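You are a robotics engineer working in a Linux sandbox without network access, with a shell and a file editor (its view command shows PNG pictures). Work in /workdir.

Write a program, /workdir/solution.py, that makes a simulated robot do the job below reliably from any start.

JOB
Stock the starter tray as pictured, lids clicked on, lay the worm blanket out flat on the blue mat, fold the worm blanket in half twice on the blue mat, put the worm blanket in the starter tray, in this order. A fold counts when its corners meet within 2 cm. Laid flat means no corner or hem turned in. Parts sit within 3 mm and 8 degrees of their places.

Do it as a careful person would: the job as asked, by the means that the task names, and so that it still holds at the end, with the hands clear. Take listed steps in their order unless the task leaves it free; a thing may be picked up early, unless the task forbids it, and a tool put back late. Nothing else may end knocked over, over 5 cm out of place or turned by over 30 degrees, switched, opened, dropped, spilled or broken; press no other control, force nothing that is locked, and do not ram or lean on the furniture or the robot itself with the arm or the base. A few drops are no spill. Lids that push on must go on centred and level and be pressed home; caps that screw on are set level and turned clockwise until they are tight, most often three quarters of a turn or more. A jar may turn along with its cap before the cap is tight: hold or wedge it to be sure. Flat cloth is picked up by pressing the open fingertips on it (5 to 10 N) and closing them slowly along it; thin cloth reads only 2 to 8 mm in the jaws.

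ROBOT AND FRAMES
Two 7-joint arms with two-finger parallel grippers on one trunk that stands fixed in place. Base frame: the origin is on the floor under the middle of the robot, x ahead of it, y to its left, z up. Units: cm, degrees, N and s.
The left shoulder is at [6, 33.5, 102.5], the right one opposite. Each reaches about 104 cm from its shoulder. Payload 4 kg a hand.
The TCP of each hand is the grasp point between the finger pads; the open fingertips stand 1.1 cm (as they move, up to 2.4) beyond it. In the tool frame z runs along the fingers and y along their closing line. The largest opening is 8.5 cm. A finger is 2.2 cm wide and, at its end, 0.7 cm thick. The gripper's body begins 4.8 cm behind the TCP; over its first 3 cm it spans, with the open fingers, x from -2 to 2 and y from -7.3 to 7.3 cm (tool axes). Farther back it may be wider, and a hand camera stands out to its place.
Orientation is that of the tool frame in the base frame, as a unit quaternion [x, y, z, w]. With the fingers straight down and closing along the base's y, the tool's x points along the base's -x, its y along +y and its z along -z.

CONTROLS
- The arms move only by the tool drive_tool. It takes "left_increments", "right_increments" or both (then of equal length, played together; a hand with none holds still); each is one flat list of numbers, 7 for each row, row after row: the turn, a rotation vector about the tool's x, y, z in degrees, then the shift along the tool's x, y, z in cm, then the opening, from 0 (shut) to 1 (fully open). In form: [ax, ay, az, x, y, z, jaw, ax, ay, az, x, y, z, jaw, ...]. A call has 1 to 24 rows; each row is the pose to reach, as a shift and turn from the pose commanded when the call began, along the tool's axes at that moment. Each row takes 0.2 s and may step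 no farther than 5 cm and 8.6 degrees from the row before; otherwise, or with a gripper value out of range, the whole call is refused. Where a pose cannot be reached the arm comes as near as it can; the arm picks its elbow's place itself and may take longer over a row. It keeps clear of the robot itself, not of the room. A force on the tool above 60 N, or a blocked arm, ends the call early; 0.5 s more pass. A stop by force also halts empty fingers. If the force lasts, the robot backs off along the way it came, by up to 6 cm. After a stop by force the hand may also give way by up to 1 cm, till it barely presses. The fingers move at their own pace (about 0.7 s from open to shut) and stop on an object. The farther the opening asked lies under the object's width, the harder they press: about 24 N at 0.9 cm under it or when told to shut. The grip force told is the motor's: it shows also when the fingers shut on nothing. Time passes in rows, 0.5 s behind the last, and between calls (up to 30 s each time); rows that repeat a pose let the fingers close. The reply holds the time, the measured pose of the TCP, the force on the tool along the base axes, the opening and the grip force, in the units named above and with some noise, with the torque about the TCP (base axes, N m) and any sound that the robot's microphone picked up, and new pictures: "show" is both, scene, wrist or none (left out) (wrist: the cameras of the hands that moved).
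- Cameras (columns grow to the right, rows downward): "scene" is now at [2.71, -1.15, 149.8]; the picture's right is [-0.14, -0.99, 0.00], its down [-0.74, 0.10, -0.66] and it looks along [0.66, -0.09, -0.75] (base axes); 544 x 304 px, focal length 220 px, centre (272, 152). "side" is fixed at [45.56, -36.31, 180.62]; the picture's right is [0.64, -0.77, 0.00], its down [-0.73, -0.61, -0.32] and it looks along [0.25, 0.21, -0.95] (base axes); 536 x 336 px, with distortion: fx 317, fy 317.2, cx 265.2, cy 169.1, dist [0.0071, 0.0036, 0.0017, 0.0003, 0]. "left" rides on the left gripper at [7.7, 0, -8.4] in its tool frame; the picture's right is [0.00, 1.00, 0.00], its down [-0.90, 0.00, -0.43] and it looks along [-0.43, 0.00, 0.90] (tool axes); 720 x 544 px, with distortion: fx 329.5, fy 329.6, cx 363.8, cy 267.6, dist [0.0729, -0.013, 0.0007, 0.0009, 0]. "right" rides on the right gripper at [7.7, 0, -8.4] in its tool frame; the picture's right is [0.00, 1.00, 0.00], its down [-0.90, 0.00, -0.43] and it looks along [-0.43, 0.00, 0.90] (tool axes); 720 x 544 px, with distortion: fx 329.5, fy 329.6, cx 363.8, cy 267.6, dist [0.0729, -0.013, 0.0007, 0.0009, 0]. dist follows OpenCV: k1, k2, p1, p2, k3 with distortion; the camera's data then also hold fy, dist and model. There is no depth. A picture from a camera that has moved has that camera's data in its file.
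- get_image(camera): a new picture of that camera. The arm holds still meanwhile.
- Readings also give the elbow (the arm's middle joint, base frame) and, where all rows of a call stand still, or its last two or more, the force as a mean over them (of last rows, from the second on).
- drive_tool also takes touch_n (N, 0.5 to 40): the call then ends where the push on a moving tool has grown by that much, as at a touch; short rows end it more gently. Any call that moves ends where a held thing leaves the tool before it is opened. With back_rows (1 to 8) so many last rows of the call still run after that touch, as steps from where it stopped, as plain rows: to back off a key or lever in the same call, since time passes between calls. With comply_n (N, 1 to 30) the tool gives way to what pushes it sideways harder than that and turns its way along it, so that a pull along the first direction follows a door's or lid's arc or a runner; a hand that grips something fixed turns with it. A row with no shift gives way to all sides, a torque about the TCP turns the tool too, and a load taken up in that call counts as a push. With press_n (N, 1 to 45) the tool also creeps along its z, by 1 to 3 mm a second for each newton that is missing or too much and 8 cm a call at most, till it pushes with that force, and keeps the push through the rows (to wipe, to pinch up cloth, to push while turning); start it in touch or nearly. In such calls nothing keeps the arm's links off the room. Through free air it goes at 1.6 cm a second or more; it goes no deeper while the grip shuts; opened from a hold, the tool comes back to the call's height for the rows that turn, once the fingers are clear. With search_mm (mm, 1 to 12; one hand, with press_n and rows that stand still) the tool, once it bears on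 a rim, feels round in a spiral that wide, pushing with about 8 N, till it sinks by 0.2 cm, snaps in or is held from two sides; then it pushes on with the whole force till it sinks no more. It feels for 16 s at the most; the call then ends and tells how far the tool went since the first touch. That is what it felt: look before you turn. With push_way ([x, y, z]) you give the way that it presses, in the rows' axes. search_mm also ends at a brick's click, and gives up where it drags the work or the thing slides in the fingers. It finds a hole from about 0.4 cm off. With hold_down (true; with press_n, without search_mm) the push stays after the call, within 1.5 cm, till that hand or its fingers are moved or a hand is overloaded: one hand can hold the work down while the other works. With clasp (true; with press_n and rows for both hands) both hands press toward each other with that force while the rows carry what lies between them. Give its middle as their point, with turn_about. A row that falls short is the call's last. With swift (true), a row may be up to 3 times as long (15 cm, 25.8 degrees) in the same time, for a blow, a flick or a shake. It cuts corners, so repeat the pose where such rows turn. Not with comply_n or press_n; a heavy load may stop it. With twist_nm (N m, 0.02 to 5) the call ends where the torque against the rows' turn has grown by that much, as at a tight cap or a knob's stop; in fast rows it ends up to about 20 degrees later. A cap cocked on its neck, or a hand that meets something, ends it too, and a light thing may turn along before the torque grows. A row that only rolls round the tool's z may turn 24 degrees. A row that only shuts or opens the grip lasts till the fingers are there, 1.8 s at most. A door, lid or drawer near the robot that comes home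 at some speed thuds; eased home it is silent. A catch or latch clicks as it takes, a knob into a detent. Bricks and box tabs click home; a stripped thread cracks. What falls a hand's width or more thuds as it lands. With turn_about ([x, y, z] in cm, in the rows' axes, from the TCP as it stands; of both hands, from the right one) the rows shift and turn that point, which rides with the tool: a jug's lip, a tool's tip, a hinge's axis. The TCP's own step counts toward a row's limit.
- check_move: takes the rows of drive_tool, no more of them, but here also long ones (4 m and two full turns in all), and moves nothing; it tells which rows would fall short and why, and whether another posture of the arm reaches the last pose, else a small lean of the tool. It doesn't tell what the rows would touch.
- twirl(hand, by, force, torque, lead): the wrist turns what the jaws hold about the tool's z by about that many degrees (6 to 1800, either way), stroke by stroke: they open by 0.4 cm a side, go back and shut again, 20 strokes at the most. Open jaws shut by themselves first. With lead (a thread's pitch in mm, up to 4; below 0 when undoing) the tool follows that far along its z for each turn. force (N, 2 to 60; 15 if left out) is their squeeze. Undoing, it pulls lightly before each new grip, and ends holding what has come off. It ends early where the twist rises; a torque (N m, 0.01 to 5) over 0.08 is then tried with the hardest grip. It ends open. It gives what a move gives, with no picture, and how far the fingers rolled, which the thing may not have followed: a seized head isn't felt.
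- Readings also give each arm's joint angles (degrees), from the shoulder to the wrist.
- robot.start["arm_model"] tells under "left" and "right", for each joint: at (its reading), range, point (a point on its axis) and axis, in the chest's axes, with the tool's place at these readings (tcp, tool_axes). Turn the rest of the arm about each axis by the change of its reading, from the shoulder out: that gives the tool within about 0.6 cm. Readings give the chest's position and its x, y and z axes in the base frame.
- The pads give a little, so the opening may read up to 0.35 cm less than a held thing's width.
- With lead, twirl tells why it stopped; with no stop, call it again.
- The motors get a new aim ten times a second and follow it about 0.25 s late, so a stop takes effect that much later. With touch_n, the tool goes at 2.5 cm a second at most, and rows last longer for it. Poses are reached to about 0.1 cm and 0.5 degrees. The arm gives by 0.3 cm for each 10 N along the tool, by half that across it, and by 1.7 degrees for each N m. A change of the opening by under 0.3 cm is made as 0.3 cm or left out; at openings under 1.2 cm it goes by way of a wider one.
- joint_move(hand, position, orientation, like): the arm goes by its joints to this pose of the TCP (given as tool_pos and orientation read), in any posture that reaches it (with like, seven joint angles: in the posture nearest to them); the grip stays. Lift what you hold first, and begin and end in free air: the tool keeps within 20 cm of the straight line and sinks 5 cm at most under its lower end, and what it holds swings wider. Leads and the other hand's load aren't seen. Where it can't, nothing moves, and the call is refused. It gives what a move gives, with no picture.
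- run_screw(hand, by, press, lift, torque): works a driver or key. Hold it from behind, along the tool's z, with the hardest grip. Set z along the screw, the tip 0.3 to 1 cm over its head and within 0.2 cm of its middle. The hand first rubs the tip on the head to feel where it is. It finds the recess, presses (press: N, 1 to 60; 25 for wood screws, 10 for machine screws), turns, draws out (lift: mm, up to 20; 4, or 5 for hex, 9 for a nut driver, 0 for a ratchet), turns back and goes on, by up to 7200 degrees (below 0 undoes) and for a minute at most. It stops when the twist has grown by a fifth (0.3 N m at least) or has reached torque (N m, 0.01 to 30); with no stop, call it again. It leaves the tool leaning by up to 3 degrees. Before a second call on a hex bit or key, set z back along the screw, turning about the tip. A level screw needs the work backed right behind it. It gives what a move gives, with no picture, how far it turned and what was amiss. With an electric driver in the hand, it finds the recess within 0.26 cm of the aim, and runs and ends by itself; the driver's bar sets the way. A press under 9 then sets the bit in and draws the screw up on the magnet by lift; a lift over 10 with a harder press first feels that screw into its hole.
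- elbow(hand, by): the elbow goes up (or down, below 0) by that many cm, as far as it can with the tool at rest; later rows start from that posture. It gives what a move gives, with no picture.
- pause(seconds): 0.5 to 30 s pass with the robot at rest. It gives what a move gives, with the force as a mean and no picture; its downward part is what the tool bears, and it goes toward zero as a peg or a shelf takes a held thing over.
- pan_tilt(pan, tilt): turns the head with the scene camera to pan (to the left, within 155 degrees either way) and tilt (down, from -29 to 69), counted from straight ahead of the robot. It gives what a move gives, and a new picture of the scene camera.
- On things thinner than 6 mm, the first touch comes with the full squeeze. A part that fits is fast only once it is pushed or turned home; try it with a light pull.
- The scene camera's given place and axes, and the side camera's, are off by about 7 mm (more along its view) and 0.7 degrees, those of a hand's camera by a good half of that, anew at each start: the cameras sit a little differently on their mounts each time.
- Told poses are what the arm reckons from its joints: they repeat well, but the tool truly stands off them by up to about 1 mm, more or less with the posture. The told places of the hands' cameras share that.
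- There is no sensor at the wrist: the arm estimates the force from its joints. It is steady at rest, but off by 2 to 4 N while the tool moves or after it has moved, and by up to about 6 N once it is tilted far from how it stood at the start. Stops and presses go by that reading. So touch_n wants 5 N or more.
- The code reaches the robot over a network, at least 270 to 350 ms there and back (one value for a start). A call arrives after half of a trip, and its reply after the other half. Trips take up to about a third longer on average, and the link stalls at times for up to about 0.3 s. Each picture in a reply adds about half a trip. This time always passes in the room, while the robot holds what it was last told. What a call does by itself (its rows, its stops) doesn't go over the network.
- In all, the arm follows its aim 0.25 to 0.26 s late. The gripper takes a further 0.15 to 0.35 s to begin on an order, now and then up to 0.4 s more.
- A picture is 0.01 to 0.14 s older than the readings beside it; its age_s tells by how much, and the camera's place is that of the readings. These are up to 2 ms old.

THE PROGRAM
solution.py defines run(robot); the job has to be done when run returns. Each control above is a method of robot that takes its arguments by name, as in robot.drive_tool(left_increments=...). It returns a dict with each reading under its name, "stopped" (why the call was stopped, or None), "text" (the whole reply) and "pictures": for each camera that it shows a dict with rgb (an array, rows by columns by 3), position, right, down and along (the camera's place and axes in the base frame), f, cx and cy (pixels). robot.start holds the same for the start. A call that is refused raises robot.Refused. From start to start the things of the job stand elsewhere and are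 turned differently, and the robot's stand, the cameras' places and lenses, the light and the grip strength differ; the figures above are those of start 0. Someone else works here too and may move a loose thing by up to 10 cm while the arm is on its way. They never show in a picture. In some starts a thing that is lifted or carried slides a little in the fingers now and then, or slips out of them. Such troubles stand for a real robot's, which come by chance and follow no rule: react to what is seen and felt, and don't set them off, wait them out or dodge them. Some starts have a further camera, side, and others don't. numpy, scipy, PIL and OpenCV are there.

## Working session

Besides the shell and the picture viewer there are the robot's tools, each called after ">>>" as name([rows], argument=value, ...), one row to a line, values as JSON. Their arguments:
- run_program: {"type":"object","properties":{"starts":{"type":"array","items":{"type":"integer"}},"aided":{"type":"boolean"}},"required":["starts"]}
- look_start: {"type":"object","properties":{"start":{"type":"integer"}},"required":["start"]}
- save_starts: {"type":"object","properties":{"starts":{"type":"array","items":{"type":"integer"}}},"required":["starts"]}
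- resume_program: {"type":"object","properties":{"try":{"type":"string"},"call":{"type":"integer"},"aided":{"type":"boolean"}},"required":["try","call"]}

Start 0 reads:
t: 0.0
left_tool_pos: [52.85, 12.69, 100.75]
left_orientation: [-0.001, 1.0, 0.0, 0.0]
left_wrist_force: [0.0, 0.0, 0.0]
left_torque: [0.0, 0.0, 0.0]
left_gripper_width: 8.53
left_grip_force: 0.2
left_joint angles: [3.3, 33.7, -36.0, 73.6, 19.4, 78.6, 141.6]
left_elbow: [28.99, 32.3, 137.7]
right_tool_pos: [44.46, -31.29, 104.08]
right_orientation: [0.0, 1.0, 0.0, 0.0]
right_wrist_force: [0.0, 0.0, 0.0]
right_torque: [0.0, 0.0, 0.0]
right_gripper_width: 8.53
right_grip_force: 0.1
right_joint angles: [-49.2, 38.4, -90.5, 93.2, 38.4, 87.7, 136.9]
right_elbow: [21.81, -53.19, 135.91]
chest position: [0.01, 0.0, 102.48]
chest axes: [[1.0, 0.0, 0.0], [0.0, 1.0, 0.0], [0.0, 0.0, 1.0]]
head pan, tilt: [-7.9, 48.4]
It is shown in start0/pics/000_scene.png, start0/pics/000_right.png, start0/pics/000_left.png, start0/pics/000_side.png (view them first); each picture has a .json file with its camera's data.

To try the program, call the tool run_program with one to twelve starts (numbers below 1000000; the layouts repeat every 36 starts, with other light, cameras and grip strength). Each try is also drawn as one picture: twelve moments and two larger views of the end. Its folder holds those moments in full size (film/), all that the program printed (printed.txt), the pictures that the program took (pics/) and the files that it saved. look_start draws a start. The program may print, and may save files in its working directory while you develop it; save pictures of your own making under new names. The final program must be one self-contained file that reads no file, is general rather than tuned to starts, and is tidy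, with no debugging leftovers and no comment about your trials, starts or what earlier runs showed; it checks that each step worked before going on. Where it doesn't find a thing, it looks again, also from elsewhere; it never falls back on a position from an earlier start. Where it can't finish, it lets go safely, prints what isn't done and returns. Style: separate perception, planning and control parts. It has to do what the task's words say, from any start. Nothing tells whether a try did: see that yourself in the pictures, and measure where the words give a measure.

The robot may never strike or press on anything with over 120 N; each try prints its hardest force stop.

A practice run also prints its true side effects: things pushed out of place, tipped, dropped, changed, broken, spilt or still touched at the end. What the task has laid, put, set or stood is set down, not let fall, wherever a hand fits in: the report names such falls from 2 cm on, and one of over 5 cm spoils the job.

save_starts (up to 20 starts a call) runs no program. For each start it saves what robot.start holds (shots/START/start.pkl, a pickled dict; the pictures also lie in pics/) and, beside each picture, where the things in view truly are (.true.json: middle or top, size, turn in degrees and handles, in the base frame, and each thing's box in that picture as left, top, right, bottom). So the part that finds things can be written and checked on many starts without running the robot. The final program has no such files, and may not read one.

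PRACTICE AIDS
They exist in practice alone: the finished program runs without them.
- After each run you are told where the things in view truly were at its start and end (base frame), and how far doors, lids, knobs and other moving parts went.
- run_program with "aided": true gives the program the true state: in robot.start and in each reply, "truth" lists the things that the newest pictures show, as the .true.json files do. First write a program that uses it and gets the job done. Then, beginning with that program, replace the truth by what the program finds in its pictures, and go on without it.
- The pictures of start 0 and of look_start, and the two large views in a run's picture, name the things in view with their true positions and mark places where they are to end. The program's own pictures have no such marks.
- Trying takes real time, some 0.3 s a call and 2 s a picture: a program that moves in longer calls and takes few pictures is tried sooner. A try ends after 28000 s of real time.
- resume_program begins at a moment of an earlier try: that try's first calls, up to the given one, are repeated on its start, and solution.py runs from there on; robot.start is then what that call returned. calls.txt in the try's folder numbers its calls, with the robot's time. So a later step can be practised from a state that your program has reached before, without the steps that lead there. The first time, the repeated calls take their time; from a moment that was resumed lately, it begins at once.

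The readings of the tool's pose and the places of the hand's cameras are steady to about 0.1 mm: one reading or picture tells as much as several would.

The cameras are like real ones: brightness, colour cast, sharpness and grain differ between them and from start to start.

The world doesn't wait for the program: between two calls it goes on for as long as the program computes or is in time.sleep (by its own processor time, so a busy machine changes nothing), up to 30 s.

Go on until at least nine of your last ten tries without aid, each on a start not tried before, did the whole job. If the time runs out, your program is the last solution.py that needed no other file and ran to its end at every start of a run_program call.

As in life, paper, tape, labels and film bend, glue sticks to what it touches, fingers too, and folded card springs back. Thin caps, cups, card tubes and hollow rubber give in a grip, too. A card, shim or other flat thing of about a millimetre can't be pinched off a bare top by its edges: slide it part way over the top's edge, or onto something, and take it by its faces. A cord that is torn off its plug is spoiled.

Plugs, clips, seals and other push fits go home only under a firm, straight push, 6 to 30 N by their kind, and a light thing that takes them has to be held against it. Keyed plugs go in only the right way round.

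```bash
cd /workdir; ls -laR . | head -50; cat start0/pics/*.json; nproc; free -g; python3 -V
```

```text
.:
total 16
drwxr-xr-x  4 agent agent 4096 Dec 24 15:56 .
drwxr-xr-x 22 root  root  4096 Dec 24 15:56 ..
drwxr-xr-x  2 agent agent 4096 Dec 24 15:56 pics
drwxr-xr-x  3 agent agent 4096 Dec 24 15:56 start0

./pics:
total 8
drwxr-xr-x 2 agent agent 4096 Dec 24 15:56 .
drwxr-xr-x 4 agent agent 4096 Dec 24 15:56 ..

./start0:
total 12
drwxr-xr-x 3 agent agent 4096 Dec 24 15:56 .
drwxr-xr-x 4 agent agent 4096 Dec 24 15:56 ..
drwxr-xr-x 2 agent agent 4096 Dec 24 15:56 pics

./start0/pics:
total 1544
drwxr-xr-x 2 agent agent   4096 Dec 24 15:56 .
drwxr-xr-x 3 agent agent   4096 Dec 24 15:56 ..
-rw-r--r-- 1 agent agent    270 Jan  1  1970 000_left.json
-rw-r--r-- 1 agent agent 572292 Jan  1  1970 000_left.png
-rw-r--r-- 1 agent agent    272 Jan  1  1970 000_right.json
-rw-r--r-- 1 agent agent 429168 Jan  1  1970 000_right.png
-rw-r--r-- 1 agent agent    194 Jan  1  1970 000_scene.json
-rw-r--r-- 1 agent agent 287308 Jan  1  1970 000_scene.png
-rw-r--r-- 1 agent agent    273 Jan  1  1970 000_side.json
-rw-r--r-- 1 agent agent 259143 Jan  1  1970 000_side.png
{"position": [45.2, 12.73, 109.23], "right": [-0.0027, 1.0, -0.0008], "down": [0.9017, 0.0027, 0.4324], "along": [0.4324, 0.0004, -0.9017], "f": 329.5, "cx": 363.8, "cy": 267.6, "fy": 329.6, "dist": [0.0729, -0.013, 0.0007, 0.0009, 0], "model": "radial", "age_s": 0.119}{"position": [36.8, -31.33, 112.48], "right": [-0.0005, 1.0, -0.0003], "down": [0.9012, 0.0006, 0.4332], "along": [0.4332, -0.0001, -0.9012], "f": 329.5, "cx": 363.8, "cy": 267.6, "fy": 329.6, "dist": [0.0729, -0.013, 0.0007, 0.0009, 0], "model": "radial", "age_s": 0.113}{"position": [2.71, -1.15, 149.8], "right": [-0.1368, -0.9906, 0.0], "down": [-0.7407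, 0.1023, -0.664], "along": [0.6578, -0.0908, -0.7477], "f": 220.2, "cx": 272.0, "cy": 152.0, "age_s": 0.125}{"position": [45.56, -36.31, 180.62], "right": [0.6399, -0.7685, 0.0], "down": [-0.7268, -0.6052, -0.3249], "along": [0.2497, 0.2079, -0.9457], "f": 317.0, "cx": 265.2, "cy": 169.1, "fy": 317.2, "dist": [0.0071, 0.0036, 0.0017, 0.0003, 0], "model": "radial", "age_s": 0.11}2
               total        used        free      shared  buff/cache   available
Mem:               3           0           3           0           0           3
Swap:              0           0           0
Python 3.13.15
```

View /workdir/start0/pics/000_scene.png

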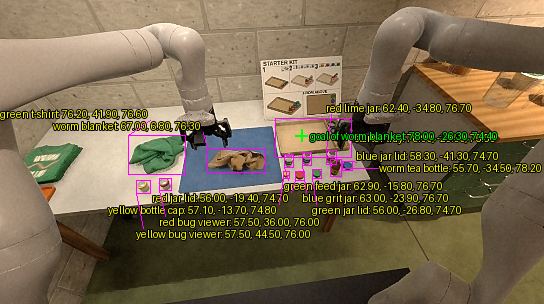

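View /workdir/start0/pics/000_right.png

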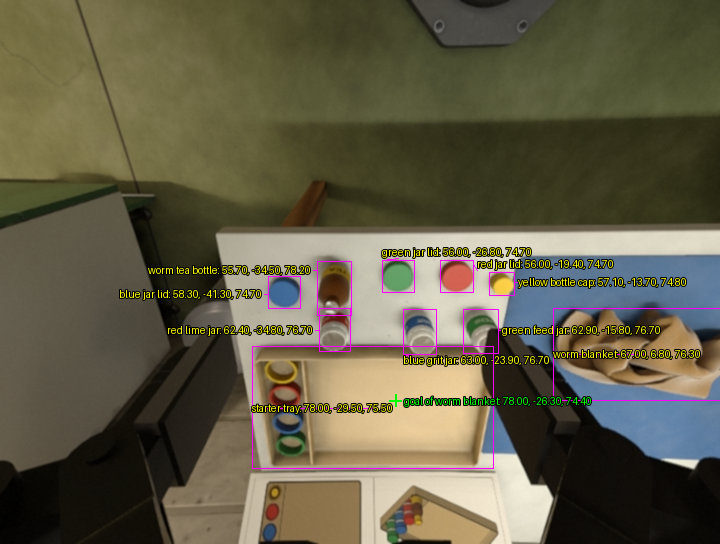

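View /workdir/start0/pics/000_left.png

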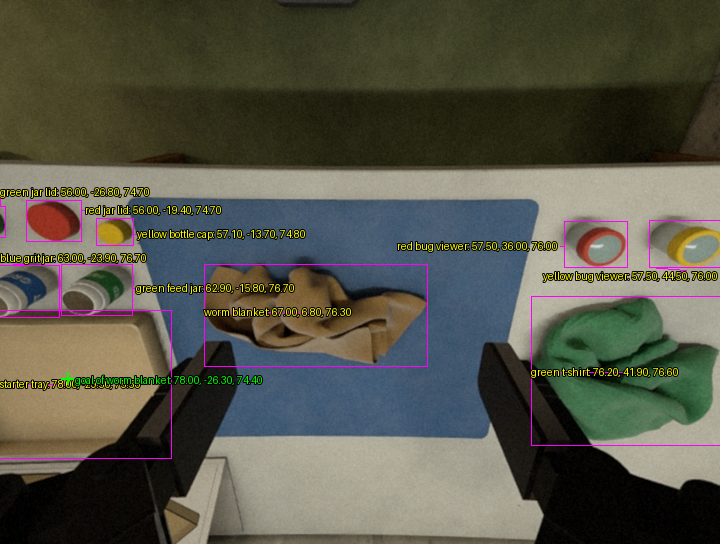

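View /workdir/start0/pics/000_side.png

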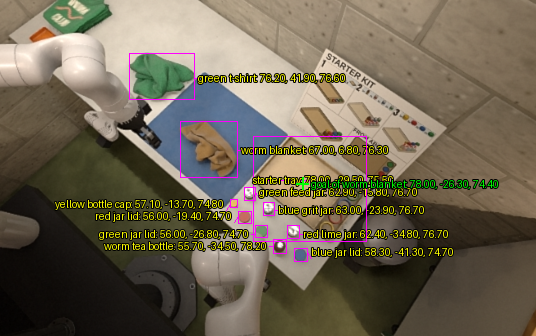

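>>> save_starts(starts=[0,1,2,3,4,5,6,7,8,9,10,11,12,13,14,15,16,17])

```text
shots/0: start.pkl, pics/000_scene.true.json, pics/000_right.true.json, pics/000_left.true.json, pics/000_side.true.json
shots/1: start.pkl, pics/000_scene.true.json, pics/000_right.true.json, pics/000_left.true.json, pics/000_side.true.json
shots/2: start.pkl, pics/000_scene.true.json, pics/000_right.true.json, pics/000_left.true.json, pics/000_side.true.json
shots/3: start.pkl, pics/000_scene.true.json, pics/000_right.true.json, pics/000_left.true.json, pics/000_side.true.json
shots/4: start.pkl, pics/000_scene.true.json, pics/000_right.true.json, pics/000_left.true.json, pics/000_side.true.json
shots/5: start.pkl, pics/000_scene.true.json, pics/000_right.true.json, pics/000_left.true.json, pics/000_side.true.json
shots/6: start.pkl, pics/000_scene.true.json, pics/000_right.true.json, pics/000_left.true.json, pics/000_side.true.json
shots/7: start.pkl, pics/000_scene.true.json, pics/000_right.true.json, pics/000_left.true.json, pics/000_side.true.json
shots/8: start.pkl, pics/000_scene.true.json, pics/000_right.true.json, pics/000_left.true.json, pics/000_side.true.json
shots/9: start.pkl, pics/000_scene.true.json, pics/000_right.true.json, pics/000_left.true.json, pics/000_side.true.json
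shots/10: start.pkl, pics/000_scene.true.json, pics/000_right.true.json, pics/000_left.true.json, pics/000_side.true.json
shots/11: start.pkl, pics/000_scene.true.json, pics/000_right.true.json, pics/000_left.true.json, pics/000_side.true.json
shots/12: start.pkl, pics/000_scene.true.json, pics/000_right.true.json, pics/000_left.true.json, pics/000_side.true.json
shots/13: start.pkl, pics/000_scene.true.json, pics/000_right.true.json, pics/000_left.true.json, pics/000_side.true.json
shots/14: start.pkl, pics/000_scene.true.json, pics/000_right.true.json, pics/000_left.true.json, pics/000_side.true.json
shots/15: start.pkl, pics/000_scene.true.json, pics/000_right.true.json, pics/000_left.true.json, pics/000_side.true.json
shots/16: start.pkl, pics/000_scene.true.json, pics/000_right.true.json, pics/000_left.true.json, pics/000_side.true.json
shots/17: start.pkl, pics/000_scene.true.json, pics/000_right.true.json, pics/000_left.true.json, pics/000_side.true.json
```

```bash
cd /workdir; ls -R shots/0; for c in scene right; do cat shots/0/pics/000_$c.true.json; echo; done; python3 -c "
import pickle
d=pickle.load(open('shots/0/start.pkl','rb'))
for k,v in d.items():
    if k=='pictures':
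        for c,p in v.items(): print(c,{a:(b.shape if a=='rgb' else b) for a,b in p.items()})
    else: print(k,repr(v))
"; pip list 2>/dev/null
```

```text
shots/0:
pics
start.pkl

shots/0/pics:
000_left.json
000_left.png
000_left.true.json
000_right.json
000_right.png
000_right.true.json
000_scene.json
000_scene.png
000_scene.true.json
000_side.json
000_side.png
000_side.true.json
{"time_s": 0.0, "things": [{"name": "green feed jar", "centre": [62.9, -15.8, 76.7], "size": [3.6, 3.6, 5.5], "yaw": -85.0, "tilt": 0, "foot_top_z": [74.0, 79.5], "box": [284, 154, 293, 167]}, {"name": "blue grit jar", "centre": [63.0, -23.9, 76.7], "size": [3.6, 3.6, 5.5], "yaw": -110.0, "tilt": 0, "foot_top_z": [74.0, 79.5], "box": [302, 152, 311, 165]}, {"name": "red lime jar", "centre": [62.4, -34.8, 76.7], "size": [3.6, 3.6, 5.5], "yaw": -53.0, "tilt": 0, "foot_top_z": [74.0, 79.5], "box": [326, 150, 336, 164]}, {"name": "worm tea bottle", "centre": [55.7, -34.5, 78.2], "size": [3.6, 3.6, 8.5], "yaw": 18.0, "tilt": 0, "foot_top_z": [74.0, 82.5], "box": [330, 159, 341, 176]}, {"name": "green jar lid", "centre": [56.0, -26.8, 74.7], "size": [3.9, 3.9, 1.4], "yaw": -94.0, "tilt": 0, "foot_top_z": [74.0, 75.4], "box": [312, 169, 321, 178]}, {"name": "blue jar lid", "centre": [58.3, -41.3, 74.7], "size": [3.9, 3.9, 1.4], "yaw": -87.0, "tilt": 0, "foot_top_z": [74.0, 75.4], "box": [342, 161, 352, 170]}, {"name": "red jar lid", "centre": [56.0, -19.4, 74.7], "size": [3.9, 3.9, 1.4], "yaw": -64.0, "tilt": 0, "foot_top_z": [74.0, 75.4], "box": [295, 171, 304, 180]}, {"name": "yellow bottle cap", "centre": [57.1, -13.7, 74.8], "size": [2.5, 2.5, 1.6], "yaw": -80.0, "tilt": 0, "foot_top_z": [74.0, 75.6], "box": [283, 171, 289, 178]}, {"name": "worm blanket", "centre": [67.0, 6.8, 76.3], "corners":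 [[65.2, 20.0, 75.6], [60.9, -3.6, 75.1], [68.9, -4.3, 75.3], [73.2, 15.6, 74.8]], "top_z": 80.8, "own_corners": [[65.1, 10.3, 74.3], [60.9, -3.6, 75.1], [66.4, 13.2, 79.0], [67.2, 19.8, 74.3]], "lies_open": 0.23, "box": [207, 149, 265, 172]}, {"name": "blue mat", "top": [71.5, 9.5, 74.2], "size": [43.0, 36.0], "yaw": -90.0}, {"name": "starter tray", "top": [78.0, -26.3, 74.4], "size": [25.6, 20.4], "yaw": -90.0}, {"name": "red bug viewer", "centre": [57.5, 36.0, 76.0], "size": [3.8, 3.8, 4.0], "yaw": -90.0, "tilt": 0, "foot_top_z": [74.0, 78.0], "box": [159, 178, 171, 190]}, {"name": "yellow bug viewer", "centre": [57.5, 44.5, 76.0], "size": [3.8, 3.8, 4.0], "yaw": -90.0, "tilt": 0, "foot_top_z": [74.0, 78.0], "box": [136, 180, 150, 193]}, {"name": "green t-shirt", "centre": [76.2, 41.9, 76.6], "corners": [[79.6, 52.9, 74.8], [65.1, 45.4, 74.5], [70.0, 34.0, 77.1], [86.1, 32.8, 74.7]], "top_z": 81.3, "own_corners": [[78.0, 41.1, 74.1], [74.6, 47.0, 74.1], [72.4, 50.6, 74.5], [82.8, 34.6, 74.1]], "lies_open": 0.23, "neck": [76.2, 53.4, 74.1], "box": [128, 135, 185, 174]}, {"name": "starter tray", "centre": [78.0, -29.5, 75.5], "size": [33.0, 21.5, 3.0], "yaw": -90.0, "tilt": 0, "foot_top_z": [74.0, 77.0], "box": [275, 118, 351, 157]}]}
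{"time_s": 0.0, "things": [{"name": "green feed jar", "centre": [62.9, -15.8, 76.7], "size": [3.6, 3.6, 5.5], "yaw": -85.0, "tilt": 0, "foot_top_z": [74.0, 79.5], "box": [463, 309, 498, 353]}, {"name": "blue grit jar", "centre": [63.0, -23.9, 76.7], "size": [3.6, 3.6, 5.5], "yaw": -110.0, "tilt": 0, "foot_top_z": [74.0, 79.5], "box": [403, 309, 436, 354]}, {"name": "red lime jar", "centre": [62.4, -34.8, 76.7], "size": [3.6, 3.6, 5.5], "yaw": -53.0, "tilt": 0, "foot_top_z": [74.0, 79.5], "box": [319, 308, 350, 351]}, {"name": "worm tea bottle", "centre": [55.7, -34.5, 78.2], "size": [3.6, 3.6, 8.5], "yaw": 18.0, "tilt": 0, "foot_top_z": [74.0, 82.5], "box": [317, 261, 351, 315]}, {"name": "green jar lid", "centre": [56.0, -26.8, 74.7], "size": [3.9, 3.9, 1.4], "yaw": -94.0, "tilt": 0, "foot_top_z": [74.0, 75.4], "box": [382, 260, 414, 292]}, {"name": "blue jar lid", "centre": [58.3, -41.3, 74.7], "size": [3.9, 3.9, 1.4], "yaw": -87.0, "tilt": 0, "foot_top_z": [74.0, 75.4], "box": [268, 276, 300, 308]}, {"name": "red jar lid", "centre": [56.0, -19.4, 74.7], "size": [3.9, 3.9, 1.4], "yaw": -64.0, "tilt": 0, "foot_top_z": [74.0, 75.4], "box": [440, 260, 473, 292]}, {"name": "yellow bottle cap", "centre": [57.1, -13.7, 74.8], "size": [2.5, 2.5, 1.6], "yaw": -80.0, "tilt": 0, "foot_top_z": [74.0, 75.6], "box": [489, 272, 514, 295]}, {"name": "worm blanket", "centre": [67.0, 6.8, 76.3], "corners": [[65.2, 20.0, 75.6], [60.9, -3.6, 75.1], [68.9, -4.3, 75.3], [73.2, 15.6, 74.8]], "top_z": 80.8, "own_corners": [[65.1, 10.3, 74.3], [60.9, -3.6, 75.1], [66.4, 13.2, 79.0], [67.2, 19.8, 74.3]], "lies_open": 0.23, "box": [553, 308, 740, 400]}, {"name": "blue mat", "top": [71.5, 9.5, 74.2], "size": [43.0, 36.0], "yaw": -90.0}, {"name": "starter tray", "top": [78.0, -26.3, 74.4], "size":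 [25.6, 20.4], "yaw": -90.0}, {"name": "red bug viewer", "centre": [57.5, 36.0, 76.0], "size": [3.8, 3.8, 4.0], "yaw": -90.0, "tilt": 0, "foot_top_z": [74.0, 78.0]}, {"name": "yellow bug viewer", "centre": [57.5, 44.5, 76.0], "size": [3.8, 3.8, 4.0], "yaw": -90.0, "tilt": 0, "foot_top_z": [74.0, 78.0]}, {"name": "green t-shirt", "centre": [76.2, 41.9, 76.6], "corners": [[79.6, 52.9, 74.8], [65.1, 45.4, 74.5], [70.0, 34.0, 77.1], [86.1, 32.8, 74.7]], "top_z": 81.3, "own_corners": [[78.0, 41.1, 74.1], [74.6, 47.0, 74.1], [72.4, 50.6, 74.5], [82.8, 34.6, 74.1]], "lies_open": 0.23, "neck": [76.2, 53.4, 74.1]}, {"name": "starter tray", "centre": [78.0, -29.5, 75.5], "size": [33.0, 21.5, 3.0], "yaw": -90.0, "tilt": 0, "foot_top_z": [74.0, 77.0], "box": [252, 346, 493, 468]}]}
stopped None
text 't: 0.0\nleft_tool_pos: [52.85, 12.69, 100.75]\nleft_orientation: [-0.001, 1.0, 0.0, 0.0]\nleft_wrist_force: [0.0, 0.0, 0.0]\nleft_torque: [0.0, 0.0, 0.0]\nleft_gripper_width: 8.53\nleft_grip_force: 0.2\nleft_joint angles: [3.3, 33.7, -36.0, 73.6, 19.4, 78.6, 141.6]\nleft_elbow: [28.99, 32.3, 137.7]\nright_tool_pos: [44.46, -31.29, 104.08]\nright_orientation: [0.0, 1.0, 0.0, 0.0]\nright_wrist_force: [0.0, 0.0, 0.0]\nright_torque: [0.0, 0.0, 0.0]\nright_gripper_width: 8.53\nright_grip_force: 0.1\nright_joint angles: [-49.2, 38.4, -90.5, 93.2, 38.4, 87.7, 136.9]\nright_elbow: [21.81, -53.19, 135.91]\nchest position: [0.01, 0.0, 102.48]\nchest axes: [[1.0, 0.0, 0.0], [0.0, 1.0, 0.0], [0.0, 0.0, 1.0]]\nhead pan, tilt: [-7.9, 48.4]'
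t 0.0
left_tool_pos [52.85, 12.69, 100.75]
left_orientation [-0.001, 1.0, 0.0, 0.0]
left_wrist_force [0.0, 0.0, 0.0]
left_torque [0.0, 0.0, 0.0]
left_gripper_width 8.53
left_grip_force 0.2
left_joint angles [3.3, 33.7, -36.0, 73.6, 19.4, 78.6, 141.6]
left_elbow [28.99, 32.3, 137.7]
right_tool_pos [44.46, -31.29, 104.08]
right_orientation [0.0, 1.0, 0.0, 0.0]
right_wrist_force [0.0, 0.0, 0.0]
right_torque [0.0, 0.0, 0.0]
right_gripper_width 8.53
right_grip_force 0.1
right_joint angles [-49.2, 38.4, -90.5, 93.2, 38.4, 87.7, 136.9]
right_elbow [21.81, -53.19, 135.91]
chest position [0.01, 0.0, 102.48]
chest axes [[1.0, 0.0, 0.0], [0.0, 1.0, 0.0], [0.0, 0.0, 1.0]]
head pan, tilt [-7.9, 48.4]
scene {'position': array([  2.71,  -1.15, 149.8 ]), 'right': array([-0.1368, -0.9906,  0.    ]), 'down': array([-0.7407,  0.1023, -0.664 ]), 'along': array([ 0.6578, -0.0908, -0.7477]), 'f': 220.2, 'cx': 272.0, 'cy': 152.0, 'age_s': 0.125, 'rgb': (304, 544, 3)}
right {'position': array([ 36.8 , -31.33, 112.48]), 'right': array([-5.e-04,  1.e+00, -3.e-04]), 'down': array([9.012e-01, 6.000e-04, 4.332e-01]), 'along': array([ 4.332e-01, -1.000e-04, -9.012e-01]), 'f': 329.5, 'cx': 363.8, 'cy': 267.6, 'fy': 329.6, 'dist': array([ 0.0729, -0.013 ,  0.0007,  0.0009,  0.    ]), 'model': 'radial', 'age_s': 0.113, 'rgb': (544, 720, 3)}
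left {'position': array([ 45.2 ,  12.73, 109.23]), 'right': array([-2.7e-03,  1.0e+00, -8.0e-04]), 'down': array([0.9017, 0.0027, 0.4324]), 'along': array([ 4.324e-01,  4.000e-04, -9.017e-01]), 'f': 329.5, 'cx': 363.8, 'cy': 267.6, 'fy': 329.6, 'dist': array([ 0.0729, -0.013 ,  0.0007,  0.0009,  0.    ]), 'model': 'radial', 'age_s': 0.119, 'rgb': (544, 720, 3)}
side {'position': array([ 45.56, -36.31, 180.62]), 'right': array([ 0.6399, -0.7685,  0.    ]), 'down': array([-0.7268, -0.6052, -0.3249]), 'along': array([ 0.2497,  0.2079, -0.9457]), 'f': 317.0, 'cx': 265.2, 'cy': 169.1, 'fy': 317.2, 'dist': array([0.0071, 0.0036, 0.0017, 0.0003, 0.    ]), 'model': 'radial', 'age_s': 0.11, 'rgb': (336, 536, 3)}
arm_model {'left': {'at': [3.27, 33.73, -35.97, 73.65, 19.44, 78.63, 141.56], 'range': [[-175.0, 175.0], [-126.0, 126.0], [-175.0, 175.0], [2.0, 145.0], [-175.0, 175.0], [-117.0, 117.0], [-175.0, 175.0]], 'point': [[6.0, 33.0, -12.84], [6.03, 33.54, 0.0], [17.73, 33.51, 17.5], [29.05, 32.34, 35.2], [44.73, 19.16, 31.3], [52.87, 12.71, 29.22], [52.86, 12.69, 12.47]], 'axis': [[0.0, 0.0, -1.0], [0.0571, 0.9984, 0.0], [0.5543, -0.0317, 0.8317], [0.5339, 0.7802, -0.3261], [0.7688, -0.6084, -0.197], [0.6206, 0.7841, 0.0002], [0.0002, 0.0001, -1.0]], 'slides': [False, False, False, False, False, False, False], 'tcp': [52.86, 12.69, -1.73], 'tool_axes': [[-1.0, -0.0014, -0.0002], [-0.0014, 1.0, 0.0001], [0.0002, 0.0001, -1.0]]}, 'right': {'at': [-49.22, 38.38, -90.45, 93.18, 38.42, 87.73, 136.86], 'range': [[-175.0, 175.0], [-126.0, 126.0], [-175.0, 175.0], [2.0, 145.0], [-175.0, 175.0], [-117.0, 117.0], [-175.0, 175.0]], 'point': [[6.0, -33.0, -12.84], [5.59, -33.35, 0.0], [13.64, -43.66, 16.49], [21.84, -53.18, 33.38], [36.72, -38.57, 32.97], [44.43, -31.32, 32.56], [44.44, -31.3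, 15.81]], 'axis': [[0.0, 0.0, 1.0], [0.7573, 0.6531, 0.0], [-0.4055, 0.4702, -0.7839], [-0.5179, 0.5884, 0.6209], [-0.7295, -0.6829, 0.0387], [-0.6834, 0.7301, -0.0002], [-0.0008, -0.0005, 1.0]], 'slides': [False, False, False, False, False, False, False], 'tcp': [44.45, -31.29, 1.61], 'tool_axes': [[-1.0, 0.0006, -0.0008], [0.0006, 1.0, 0.0005], [0.0008, 0.0005, -1.0]]}}
```

>>> save_starts(starts=[18,19,20,21,22,23])

```text
shots/18: start.pkl, pics/000_scene.true.json, pics/000_right.true.json, pics/000_left.true.json, pics/000_side.true.json
shots/19: start.pkl, pics/000_scene.true.json, pics/000_right.true.json, pics/000_left.true.json, pics/000_side.true.json
shots/20: start.pkl, pics/000_scene.true.json, pics/000_right.true.json, pics/000_left.true.json, pics/000_side.true.json
shots/21: start.pkl, pics/000_scene.true.json, pics/000_right.true.json, pics/000_left.true.json, pics/000_side.true.json
shots/22: start.pkl, pics/000_scene.true.json, pics/000_right.true.json, pics/000_left.true.json, pics/000_side.true.json
shots/23: start.pkl, pics/000_scene.true.json, pics/000_right.true.json, pics/000_left.true.json, pics/000_side.true.json
```

```bash
cd /workdir; mkdir -p tools v; cat > tools/mont.py <<'E'
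import sys,cv2,numpy as np
def mont(ims,cols,scale=1.0,labels=None):
    ims=[cv2.imread(i) if isinstance(i,str) else i for i in ims]
    ims=[cv2.resize(i,None,fx=scale,fy=scale,interpolation=cv2.INTER_AREA if scale<1 else cv2.INTER_CUBIC) if scale!=1 else i.copy() for i in ims]
    h=max(i.shape[0] for i in ims); w=max(i.shape[1] for i in ims)
    rows=(len(ims)+cols-1)//cols
    M=np.zeros((rows*h,cols*w,3),np.uint8)
    for k,i in enumerate(ims):
        if i.ndim==2: i=cv2.cvtColor(i,cv2.COLOR_GRAY2BGR)
        if labels: cv2.putText(i,str(labels[k]),(4,16),0,0.5,(0,255,255),1,cv2.LINE_AA)
        M[k//cols*h:k//cols*h+i.shape[0],k%cols*w:k%cols*w+i.shape[1]]=i
    return M
if __name__=='__main__':
    out,cols,scale=sys.argv[1],int(sys.argv[2]),float(sys.argv[3])
    fs=sys.argv[4:]
    cv2.imwrite(out,mont(fs,cols,scale,[f.replace('/pics/','/')[-32:] for f in fs]))
E
python3 tools/mont.py v/a.png 3 1 $(for i in 0 1 2 3 4 5 6 7 8 9 10 11; do echo shots/$i/pics/000_scene.png; done)
python3 - <<'E'
import json,pickle,numpy as np
for s in range(24):
    T={}
    d=pickle.load(open(f'shots/{s}/start.pkl','rb'))
    for c in d['pictures']:
        for t in json.load(open(f'shots/{s}/pics/000_{c}.true.json'))['things']:
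            T[t['name']+('_top' if 'top' in t else '')]=t
    print(s,list(d['pictures']),d['left_tool_pos'],d['right_tool_pos'],d['chest position'],d['head pan, tilt'])
    print('   ',' | '.join(f"{k} {t.get('centre',t.get('top'))} {t.get('size','') if ('mat' in k or 'tray' in k) else ''} {t.get('yaw','') if ('mat' in k or 'tray' in k) else ''}" for k,t in T.items())) if s<8 else None
E
```

```text
0 ['scene', 'right', 'left', 'side'] [52.85, 12.69, 100.75] [44.46, -31.29, 104.08] [0.01, 0.0, 102.48] [-7.9, 48.4]
    green feed jar [62.9, -15.8, 76.7]   | blue grit jar [63.0, -23.9, 76.7]   | red lime jar [62.4, -34.8, 76.7]   | worm tea bottle [55.7, -34.5, 78.2]   | green jar lid [56.0, -26.8, 74.7]   | blue jar lid [58.3, -41.3, 74.7]   | red jar lid [56.0, -19.4, 74.7]   | yellow bottle cap [57.1, -13.7, 74.8]   | worm blanket [67.0, 6.8, 76.3]   | blue mat_top [71.5, 9.5, 74.2] [43.0, 36.0] -90.0 | starter tray_top [78.0, -26.3, 74.4] [25.6, 20.4] -90.0 | red bug viewer [57.5, 36.0, 76.0]   | yellow bug viewer [57.5, 44.5, 76.0]   | green t-shirt [76.2, 41.9, 76.6]   | starter tray [78.0, -29.5, 75.5] [33.0, 21.5, 3.0] -90.0
1 ['scene', 'right', 'left', 'side'] [44.82, 10.34, 108.36] [51.42, -36.06, 99.52] [-0.01, -0.0, 102.5] [-6.9, 48.0]
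    green feed jar [56.2, -21.9, 76.7]   | blue grit jar [62.6, -31.5, 76.7]   | red lime jar [53.0, -36.0, 76.7]   | worm tea bottle [59.9, -38.9, 78.2]   | green jar lid [54.7, -29.5, 74.7]   | blue jar lid [54.6, -45.9, 74.7]   | red jar lid [62.3, -16.9, 74.7]   | yellow bottle cap [54.4, -16.1, 74.8]   | worm blanket [73.8, 14.2, 76.2]   | blue mat_top [71.5, 9.5, 74.2] [43.0, 36.0] -90.0 | starter tray_top [78.0, -26.3, 74.4] [25.6, 20.4] -90.0 | starter tray [78.0, -29.5, 75.5] [33.0, 21.5, 3.0] -90.0 | red bug viewer [57.5, 36.0, 76.0]  
2 ['scene', 'right', 'left', 'side'] [51.49, 17.3, 103.52] [52.43, -25.0, 98.79] [0.0, 0.01, 102.47] [-9.2, 49.6]
    green feed jar [62.5, -16.5, 76.7]   | blue grit jar [61.1, -29.1, 76.7]   | red lime jar [61.3, -35.8, 76.7]   | worm tea bottle [60.8, -43.6, 78.2]   | green jar lid [54.6, -27.0, 74.7]   | blue jar lid [53.8, -37.4, 74.7]   | red jar lid [55.7, -20.3, 74.7]   | yellow bottle cap [51.6, -10.4, 74.8]   | worm blanket [70.2, 10.4, 76.2]   | blue mat_top [71.5, 9.5, 74.2] [43.0, 36.0] -90.0 | starter tray_top [78.0, -26.3, 74.4] [25.6, 20.4] -90.0 | red bug viewer [57.5, 36.0, 76.0]   | starter tray [78.0, -29.5, 75.5] [33.0, 21.5, 3.0] -90.0 | yellow bug viewer [57.5, 44.5, 76.0]   | green t-shirt [76.2, 41.9, 76.6]  
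3 ['scene', 'right', 'left', 'side'] [43.72, 14.29, 107.8] [44.68, -30.9, 104.87] [-0.0, 0.01, 102.49] [-5.7, 47.9]
    green feed jar [63.0, -21.7, 76.7]   | blue grit jar [62.4, -29.8, 76.7]   | red lime jar [61.0, -38.6, 76.7]   | worm tea bottle [59.6, -46.3, 78.2]   | green jar lid [55.5, -30.8, 74.7]   | blue jar lid [54.8, -37.8, 74.7]   | red jar lid [55.0, -17.9, 74.7]   | yellow bottle cap [52.2, -12.2, 74.8]   | worm blanket [70.3, 7.3, 76.4]   | blue mat_top [71.5, 9.5, 74.2] [43.0, 36.0] -90.0 | starter tray_top [78.0, -26.3, 74.4] [25.6, 20.4] -90.0 | red bug viewer [57.5, 36.0, 76.0]  
4 ['scene', 'right', 'left', 'side'] [43.27, 15.67, 107.63] [51.56, -35.64, 102.52] [-0.01, 0.01, 102.48] [-8.3, 49.8]
    green feed jar [57.4, -19.1, 76.7]   | blue grit jar [62.6, -27.2, 76.7]   | red lime jar [63.6, -33.0, 76.7]   | worm tea bottle [60.3, -38.9, 78.2]   | green jar lid [55.0, -26.6, 74.7]   | blue jar lid [53.9, -37.4, 74.7]   | red jar lid [61.7, -1.0, 74.9]   | yellow bottle cap [56.3, -43.7, 74.8]   | worm blanket [72.6, 7.7, 76.2]   | blue mat_top [71.5, 9.5, 74.2] [43.0, 36.0] -90.0 | starter tray_top [78.0, -26.3, 74.4] [25.6, 20.4] -90.0 | starter tray [78.0, -29.5, 75.5] [33.0, 21.5, 3.0] -90.0 | red bug viewer [57.5, 36.0, 76.0]  
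5 ['scene', 'right', 'left', 'side'] [53.64, 8.77, 102.11] [53.12, -33.31, 100.35] [-0.01, -0.0, 102.47] [-5.5, 48.0]
    green feed jar [63.0, -18.2, 76.7]   | blue grit jar [63.9, -26.7, 76.7]   | red lime jar [59.2, -34.1, 76.7]   | worm tea bottle [62.4, -42.0, 78.2]   | green jar lid [54.8, -27.6, 74.7]   | blue jar lid [54.6, -42.8, 74.7]   | red jar lid [55.1, -20.7, 74.7]   | yellow bottle cap [51.9, -8.2, 74.8]   | worm blanket [75.8, 4.3, 76.2]   | blue mat_top [71.5, 9.5, 74.2] [43.0, 36.0] -90.0 | starter tray_top [78.0, -26.3, 74.4] [25.6, 20.4] -90.0 | starter tray [78.0, -29.5, 75.5] [33.0, 21.5, 3.0] -90.0 | red bug viewer [57.5, 36.0, 76.0]   | yellow bug viewer [57.5, 44.5, 76.0]  
6 ['scene', 'right', 'left', 'side'] [44.62, 11.04, 105.19] [46.78, -27.67, 108.43] [-0.01, 0.01, 102.5] [-3.7, 47.0]
    green feed jar [62.9, -19.2, 76.7]   | blue grit jar [62.0, -26.2, 76.7]   | red lime jar [62.8, -37.0, 76.7]   | worm tea bottle [55.0, -36.7, 78.2]   | green jar lid [55.6, -28.7, 74.7]   | blue jar lid [61.3, -43.8, 74.7]   | red jar lid [55.0, -19.0, 74.7]   | yellow bottle cap [54.1, -13.1, 74.8]   | worm blanket [67.9, 9.2, 76.1]   | blue mat_top [71.5, 9.5, 74.2] [43.0, 36.0] -90.0 | starter tray_top [78.0, -26.3, 74.4] [25.6, 20.4] -90.0 | red bug viewer [57.5, 36.0, 76.0]  
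7 ['scene', 'right', 'left', 'side'] [50.53, 20.01, 102.87] [53.87, -32.12, 97.7] [0.0, 0.0, 102.51] [-7.4, 48.5]
    green feed jar [51.9, 3.8, 76.8]   | blue grit jar [62.5, -28.3, 76.7]   | red lime jar [52.9, -41.4, 76.7]   | worm tea bottle [59.5, -43.9, 78.2]   | green jar lid [56.1, -25.9, 74.7]   | blue jar lid [61.3, -35.7, 74.7]   | red jar lid [62.5, -18.5, 74.7]   | yellow bottle cap [55.9, -16.7, 74.8]   | worm blanket [75.5, 2.9, 76.1]   | blue mat_top [71.5, 9.5, 74.2] [43.0, 36.0] -90.0 | starter tray_top [78.0, -26.3, 74.4] [25.6, 20.4] -90.0 | red bug viewer [57.5, 36.0, 76.0]   | starter tray [78.0, -29.5, 75.5] [33.0, 21.5, 3.0] -90.0 | yellow bug viewer [57.5, 44.5, 76.0]   | green t-shirt [76.2, 41.9, 76.6]  
8 ['scene', 'right', 'left', 'side'] [53.75, 8.04, 102.72] [55.13, -34.98, 98.85] [0.0, 0.01, 102.48] [-3.4, 46.5]
9 ['scene', 'right', 'left', 'side'] [45.02, 9.46, 103.78] [46.98, -27.26, 107.22] [0.01, 0.0, 102.49] [-9.8, 48.7]
10 ['scene', 'right', 'left', 'side'] [43.84, 13.92, 105.02] [44.71, -30.89, 107.98] [-0.0, 0.02, 102.46] [-3.8, 47.9]
11 ['scene', 'right', 'left', 'side'] [52.65, 13.62, 99.59] [45.03, -30.36, 104.63] [-0.0, 0.02, 102.51] [-6.1, 47.9]
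12 ['scene', 'right', 'left', 'side'] [45.16, 8.61, 108.34] [45.68, -29.48, 104.21] [-0.01, 0.0, 102.48] [-2.1, 48.3]
13 ['scene', 'right', 'left', 'side'] [45.43, 7.24, 103.91] [49.53, -33.46, 102.82] [0.01, -0.0, 102.48] [-13.6, 51.9]
14 ['scene', 'right', 'left', 'side'] [53.41, 9.85, 101.09] [45.26, -30.05, 105.59] [0.01, -0.01, 102.49] [-9.3, 49.4]
15 ['scene', 'right', 'left', 'side'] [43.29, 15.49, 105.59] [45.7, -29.43, 108.65] [-0.0, 0.01, 102.46] [-2.8, 47.8]
16 ['scene', 'right', 'left', 'side'] [53.07, 11.57, 100.55] [53.39, -32.86, 97.74] [0.01, -0.01, 102.48] [-8.7, 49.5]
17 ['scene', 'right', 'left', 'side'] [44.21, 12.6, 104.46] [49.69, -36.61, 101.9] [-0.02, -0.01, 102.49] [-4.2, 47.5]
18 ['scene', 'right', 'left', 'side'] [45.01, 9.38, 108.37] [43.04, -33.25, 107.95] [0.01, -0.0, 102.47] [-12.3, 49.5]
19 ['scene', 'right', 'left', 'side'] [44.0, 13.42, 108.16] [52.74, -27.49, 101.32] [-0.0, -0.02, 102.49] [-1.0, 47.1]
20 ['scene', 'right', 'left', 'side'] [45.41, 7.41, 103.36] [48.15, -25.25, 107.9] [0.01, 0.0, 102.49] [-3.3, 46.7]
21 ['scene', 'right', 'left', 'side'] [45.46, 7.06, 104.76] [51.94, -35.12, 98.77] [-0.01, -0.02, 102.48] [-8.6, 49.0]
22 ['scene', 'right', 'left', 'side'] [45.3, 7.67, 106.6] [46.03, -28.9, 105.77] [-0.0, -0.0, 102.48] [-4.8, 47.8]
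23 ['scene', 'right', 'left', 'side'] [52.16, 15.2, 101.07] [51.46, -35.85, 102.26] [0.01, -0.0, 102.49] [-21.9, 41.7]
```

View /workdir/v/a.png

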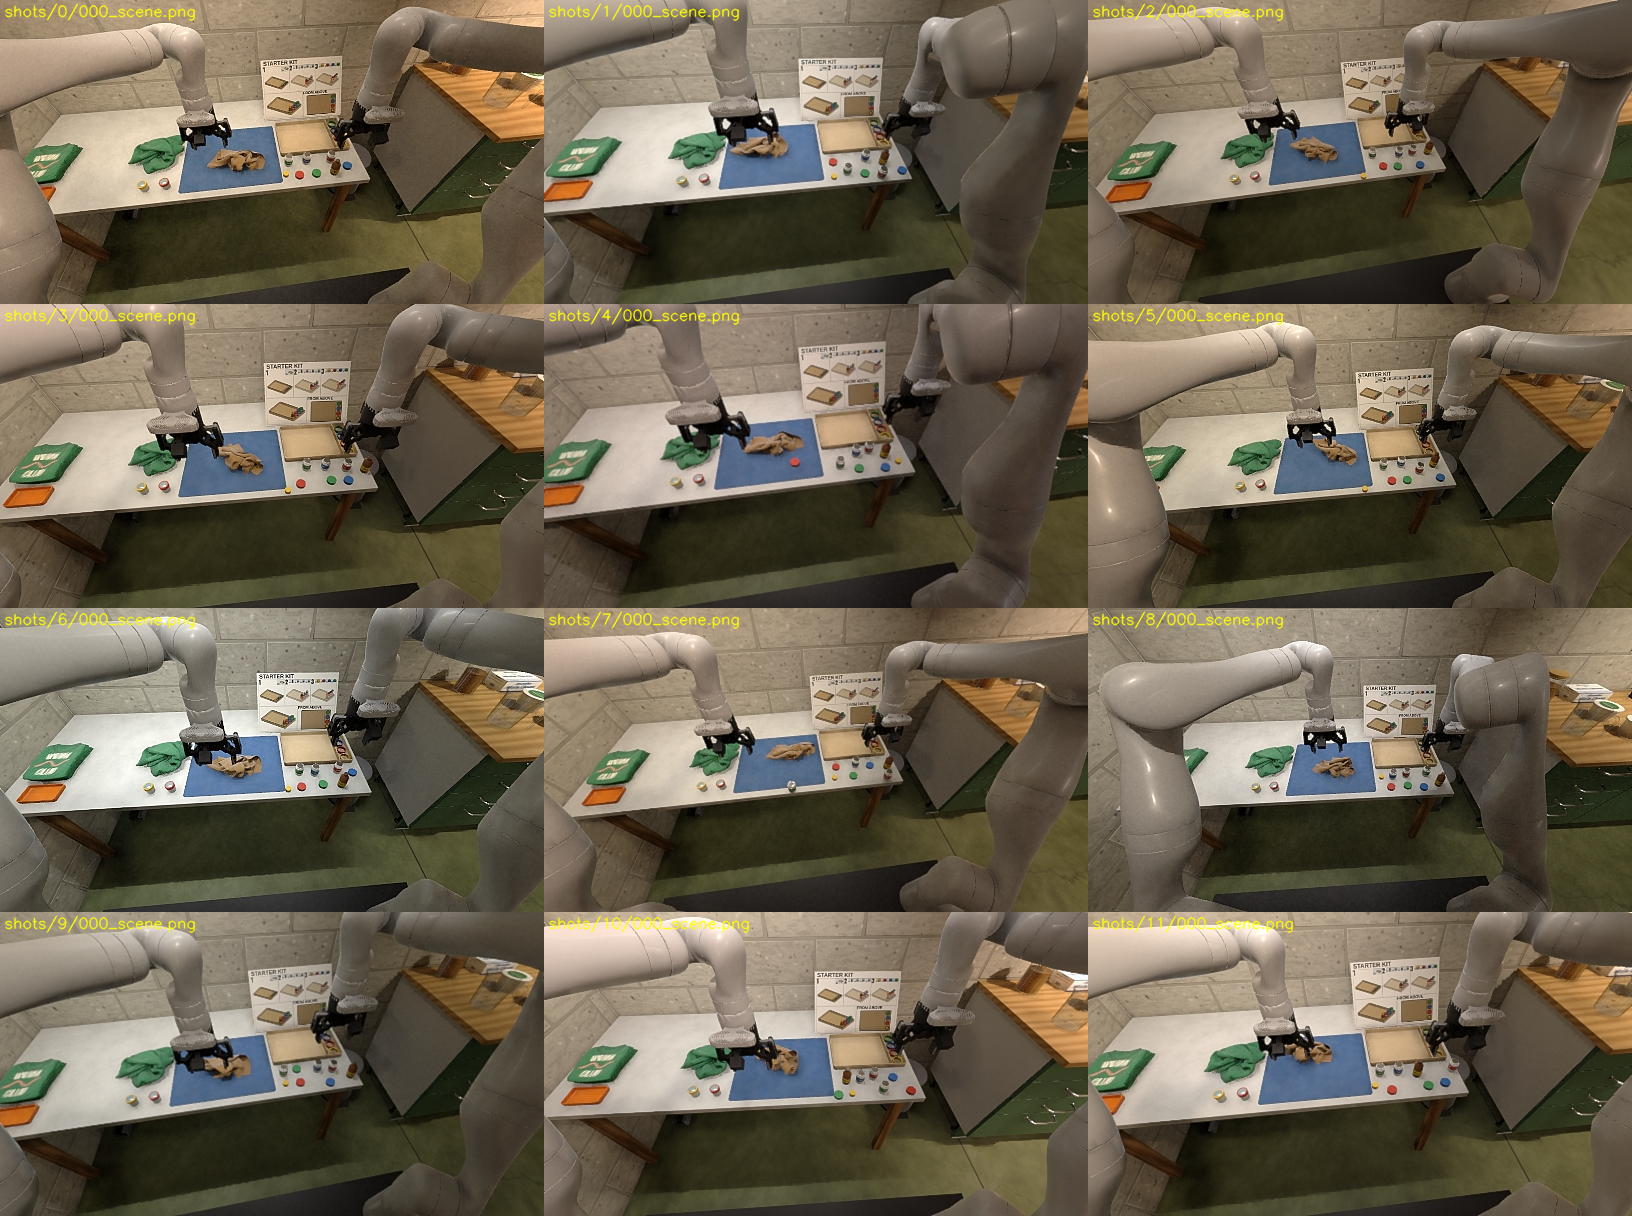

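```bash
cd /workdir; python3 tools/mont.py v/a.png 3 0.8 $(for i in 0 1 2 3 4 5 6 7 8; do echo shots/$i/pics/000_right.png; done)
python3 - <<'E'
import json,pickle,numpy as np
np.set_printoptions(precision=1,suppress=True,linewidth=200)
for s in range(24):
    T={}
    d=pickle.load(open(f'shots/{s}/start.pkl','rb'))
    for c in d['pictures']:
        for t in json.load(open(f'shots/{s}/pics/000_{c}.true.json'))['things']:
            T[t['name']+('_top' if 'top' in t else '')]=t
    N=['green feed jar','blue grit jar','red lime jar','worm tea bottle','green jar lid','blue jar lid','red jar lid','yellow bottle cap']
    P=np.array([T[n]['centre'][:2] for n in N])
    D=np.linalg.norm(P[:,None]-P[None],axis=2)+99*np.eye(8)
    print(s,' '.join(str(p) for p in P),'mind %.1f'%D.min(),T['blue mat_top']['top'],T['blue mat_top']['yaw'],T['starter tray_top']['top'],T['starter tray_top']['yaw'],T['worm blanket']['lies_open'], [T[n]['tilt'] for n in N if T[n]['tilt']], 'f',d['pictures']['right']['f'],d['pictures']['left']['f'])
E
```

```text
0 [ 62.9 -15.8] [ 63.  -23.9] [ 62.4 -34.8] [ 55.7 -34.5] [ 56.  -26.8] [ 58.3 -41.3] [ 56.  -19.4] [ 57.1 -13.7] mind 5.8 [71.5, 9.5, 74.2] -90.0 [78.0, -26.3, 74.4] -90.0 0.23 [] f 329.5 329.5
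1 [ 56.2 -21.9] [ 62.6 -31.5] [ 53. -36.] [ 59.9 -38.9] [ 54.7 -29.5] [ 54.6 -45.9] [ 62.3 -16.9] [ 54.4 -16.1] mind 6.1 [71.5, 9.5, 74.2] -90.0 [78.0, -26.3, 74.4] -90.0 0.25 [] f 329.5 329.5
2 [ 62.5 -16.5] [ 61.1 -29.1] [ 61.3 -35.8] [ 60.8 -43.6] [ 54.6 -27. ] [ 53.8 -37.4] [ 55.7 -20.3] [ 51.6 -10.4] mind 6.7 [71.5, 9.5, 74.2] -90.0 [78.0, -26.3, 74.4] -90.0 0.23 [] f 329.5 329.5
3 [ 63.  -21.7] [ 62.4 -29.8] [ 61.  -38.6] [ 59.6 -46.3] [ 55.5 -30.8] [ 54.8 -37.8] [ 55.  -17.9] [ 52.2 -12.2] mind 6.3 [71.5, 9.5, 74.2] -90.0 [78.0, -26.3, 74.4] -90.0 0.23 [] f 329.5 329.5
4 [ 57.4 -19.1] [ 62.6 -27.2] [ 63.6 -33. ] [ 60.3 -38.9] [ 55.  -26.6] [ 53.9 -37.4] [61.7 -1. ] [ 56.3 -43.7] mind 5.9 [71.5, 9.5, 74.2] -90.0 [78.0, -26.3, 74.4] -90.0 0.22 [] f 329.5 329.5
5 [ 63.  -18.2] [ 63.9 -26.7] [ 59.2 -34.1] [ 62.4 -42. ] [ 54.8 -27.6] [ 54.6 -42.8] [ 55.1 -20.7] [51.9 -8.2] mind 6.9 [71.5, 9.5, 74.2] -90.0 [78.0, -26.3, 74.4] -90.0 0.23 [] f 329.5 329.5
6 [ 62.9 -19.2] [ 62.  -26.2] [ 62.8 -37. ] [ 55.  -36.7] [ 55.6 -28.7] [ 61.3 -43.8] [ 55. -19.] [ 54.1 -13.1] mind 6.0 [71.5, 9.5, 74.2] -90.0 [78.0, -26.3, 74.4] -90.0 0.23 [] f 329.5 329.5
7 [51.9  3.8] [ 62.5 -28.3] [ 52.9 -41.4] [ 59.5 -43.9] [ 56.1 -25.9] [ 61.3 -35.7] [ 62.5 -18.5] [ 55.9 -16.7] mind 6.8 [71.5, 9.5, 74.2] -90.0 [78.0, -26.3, 74.4] -90.0 0.24 [4] f 329.5 329.5
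8 [ 62.5 -38.2] [ 61.5 -21. ] [ 62.2 -27.9] [ 56.2 -42.9] [ 55.9 -27.6] [ 54.6 -35.2] [ 55.5 -19.4] [ 61.8 -15.5] mind 5.5 [71.5, 9.5, 74.2] -90.0 [78.0, -26.3, 74.4] -90.0 0.2 [] f 329.5 329.5
9 [ 61.7 -16.5] [ 61.6 -31.9] [ 60.4 -38.4] [ 56.  -45.2] [ 63.3 -22.9] [ 53.7 -35.3] [ 55.9 -22.7] [ 56.3 -16.4] mind 5.4 [71.5, 9.5, 74.2] -90.0 [78.0, -26.3, 74.4] -90.0 0.23 [] f 329.5 329.5
10 [ 54.8 -32.1] [ 60.6 -23.6] [ 62.1 -29.6] [ 60.4 -17.6] [ 53.5 -13.5] [ 61.4 -38.3] [ 53.9 -43.7] [ 53.8 -19.3] mind 5.8 [71.5, 9.5, 74.2] -90.0 [78.0, -26.3, 74.4] -90.0 0.25 [3] f 329.5 329.5
11 [ 63.  -16.1] [ 63.  -23.6] [ 62.3 -46.4] [ 61.3 -31.1] [ 55.  -34.1] [ 55.7 -41.2] [ 54.4 -19.5] [ 57.1 -13.3] mind 6.5 [71.5, 9.5, 74.2] -90.0 [78.0, -26.3, 74.4] -90.0 0.24 [] f 329.5 329.5
12 [ 61.7 -18.3] [ 62.5 -25. ] [ 54.8 -25.3] [ 61.4 -43.2] [ 59.  -34.6] [ 52.3 -41.7] [ 54.4 -18.6] [51.8 -7.8] mind 6.7 [71.5, 9.5, 74.2] -90.0 [78.0, -26.3, 74.4] -90.0 0.25 [] f 329.5 329.5
13 [ 62.6 -15.1] [52.2  1.6] [ 63.2 -46. ] [ 63.3 -40. ] [ 56.6 -31.1] [ 56.8 -38.1] [ 59.7 -24.4] [ 56.4 -18.6] mind 6.0 [71.5, 9.5, 74.2] -90.0 [78.0, -26.3, 74.4] -90.0 0.25 [4] f 329.5 329.5
14 [ 63.2 -15.9] [ 63. -37.] [ 55.4 -42. ] [ 61.6 -43.7] [ 58.8 -28.6] [ 55.8 -35. ] [ 55.9 -20.1] [ 54.4 -14.7] mind 5.6 [71.5, 9.5, 74.2] -90.0 [78.0, -26.3, 74.4] -90.0 0.24 [] f 329.5 329.5
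15 [ 63.4 -19.2] [ 59.2 -38.7] [ 62.5 -29. ] [ 58.8 -44.5] [ 55.6 -32.5] [ 53.  -40.2] [ 57.9 -17.4] [ 52.4 -17.8] mind 5.5 [71.5, 9.5, 74.2] -90.0 [78.0, -26.3, 74.4] -90.0 0.22 [] f 329.5 329.5
16 [ 61.8 -18.8] [ 63.5 -24.8] [ 53.3 -44.9] [ 60.2 -40.7] [ 58.8 -31.5] [ 53.6 -38.9] [ 53.8 -21.3] [ 55.  -14.6] mind 6.0 [71.5, 9.5, 74.2] -90.0 [78.0, -26.3, 74.4] -90.0 0.24 [] f 329.5 329.5
17 [ 61.4 -14.8] [ 62.8 -29.9] [ 55.4 -37.4] [ 55.1 -45. ] [ 55.2 -30.7] [ 62.4 -41.9] [ 58.7 -22.7] [ 54.5 -15.9] mind 6.7 [71.5, 9.5, 74.2] -90.0 [78.0, -26.3, 74.4] -90.0 0.23 [] f 329.5 329.5
18 [ 62.3 -20.9] [ 59.5 -28.1] [ 55.2 -34.5] [ 62.3 -42.2] [ 54.3 -43.5] [ 53.  -28.8] [ 56.  -18.4] [ 60.  -33.9] mind 4.8 [71.5, 9.5, 74.2] -90.0 [78.0, -26.3, 74.4] -90.0 0.22 [] f 329.5 329.5
19 [ 62.3 -17.6] [ 63.1 -28.5] [ 62.7 -34.4] [ 56.2 -44.7] [ 57.3 -27.8] [ 56.3 -37.2] [ 55.6 -20.4] [ 54.9 -14.2] mind 5.8 [71.5, 9.5, 74.2] -90.0 [78.0, -26.3, 74.4] -90.0 0.23 [] f 329.5 329.5Traceback (most recent call last):
  File "<stdin>", line 12, in <module>
KeyError: 'blue mat_top'
```

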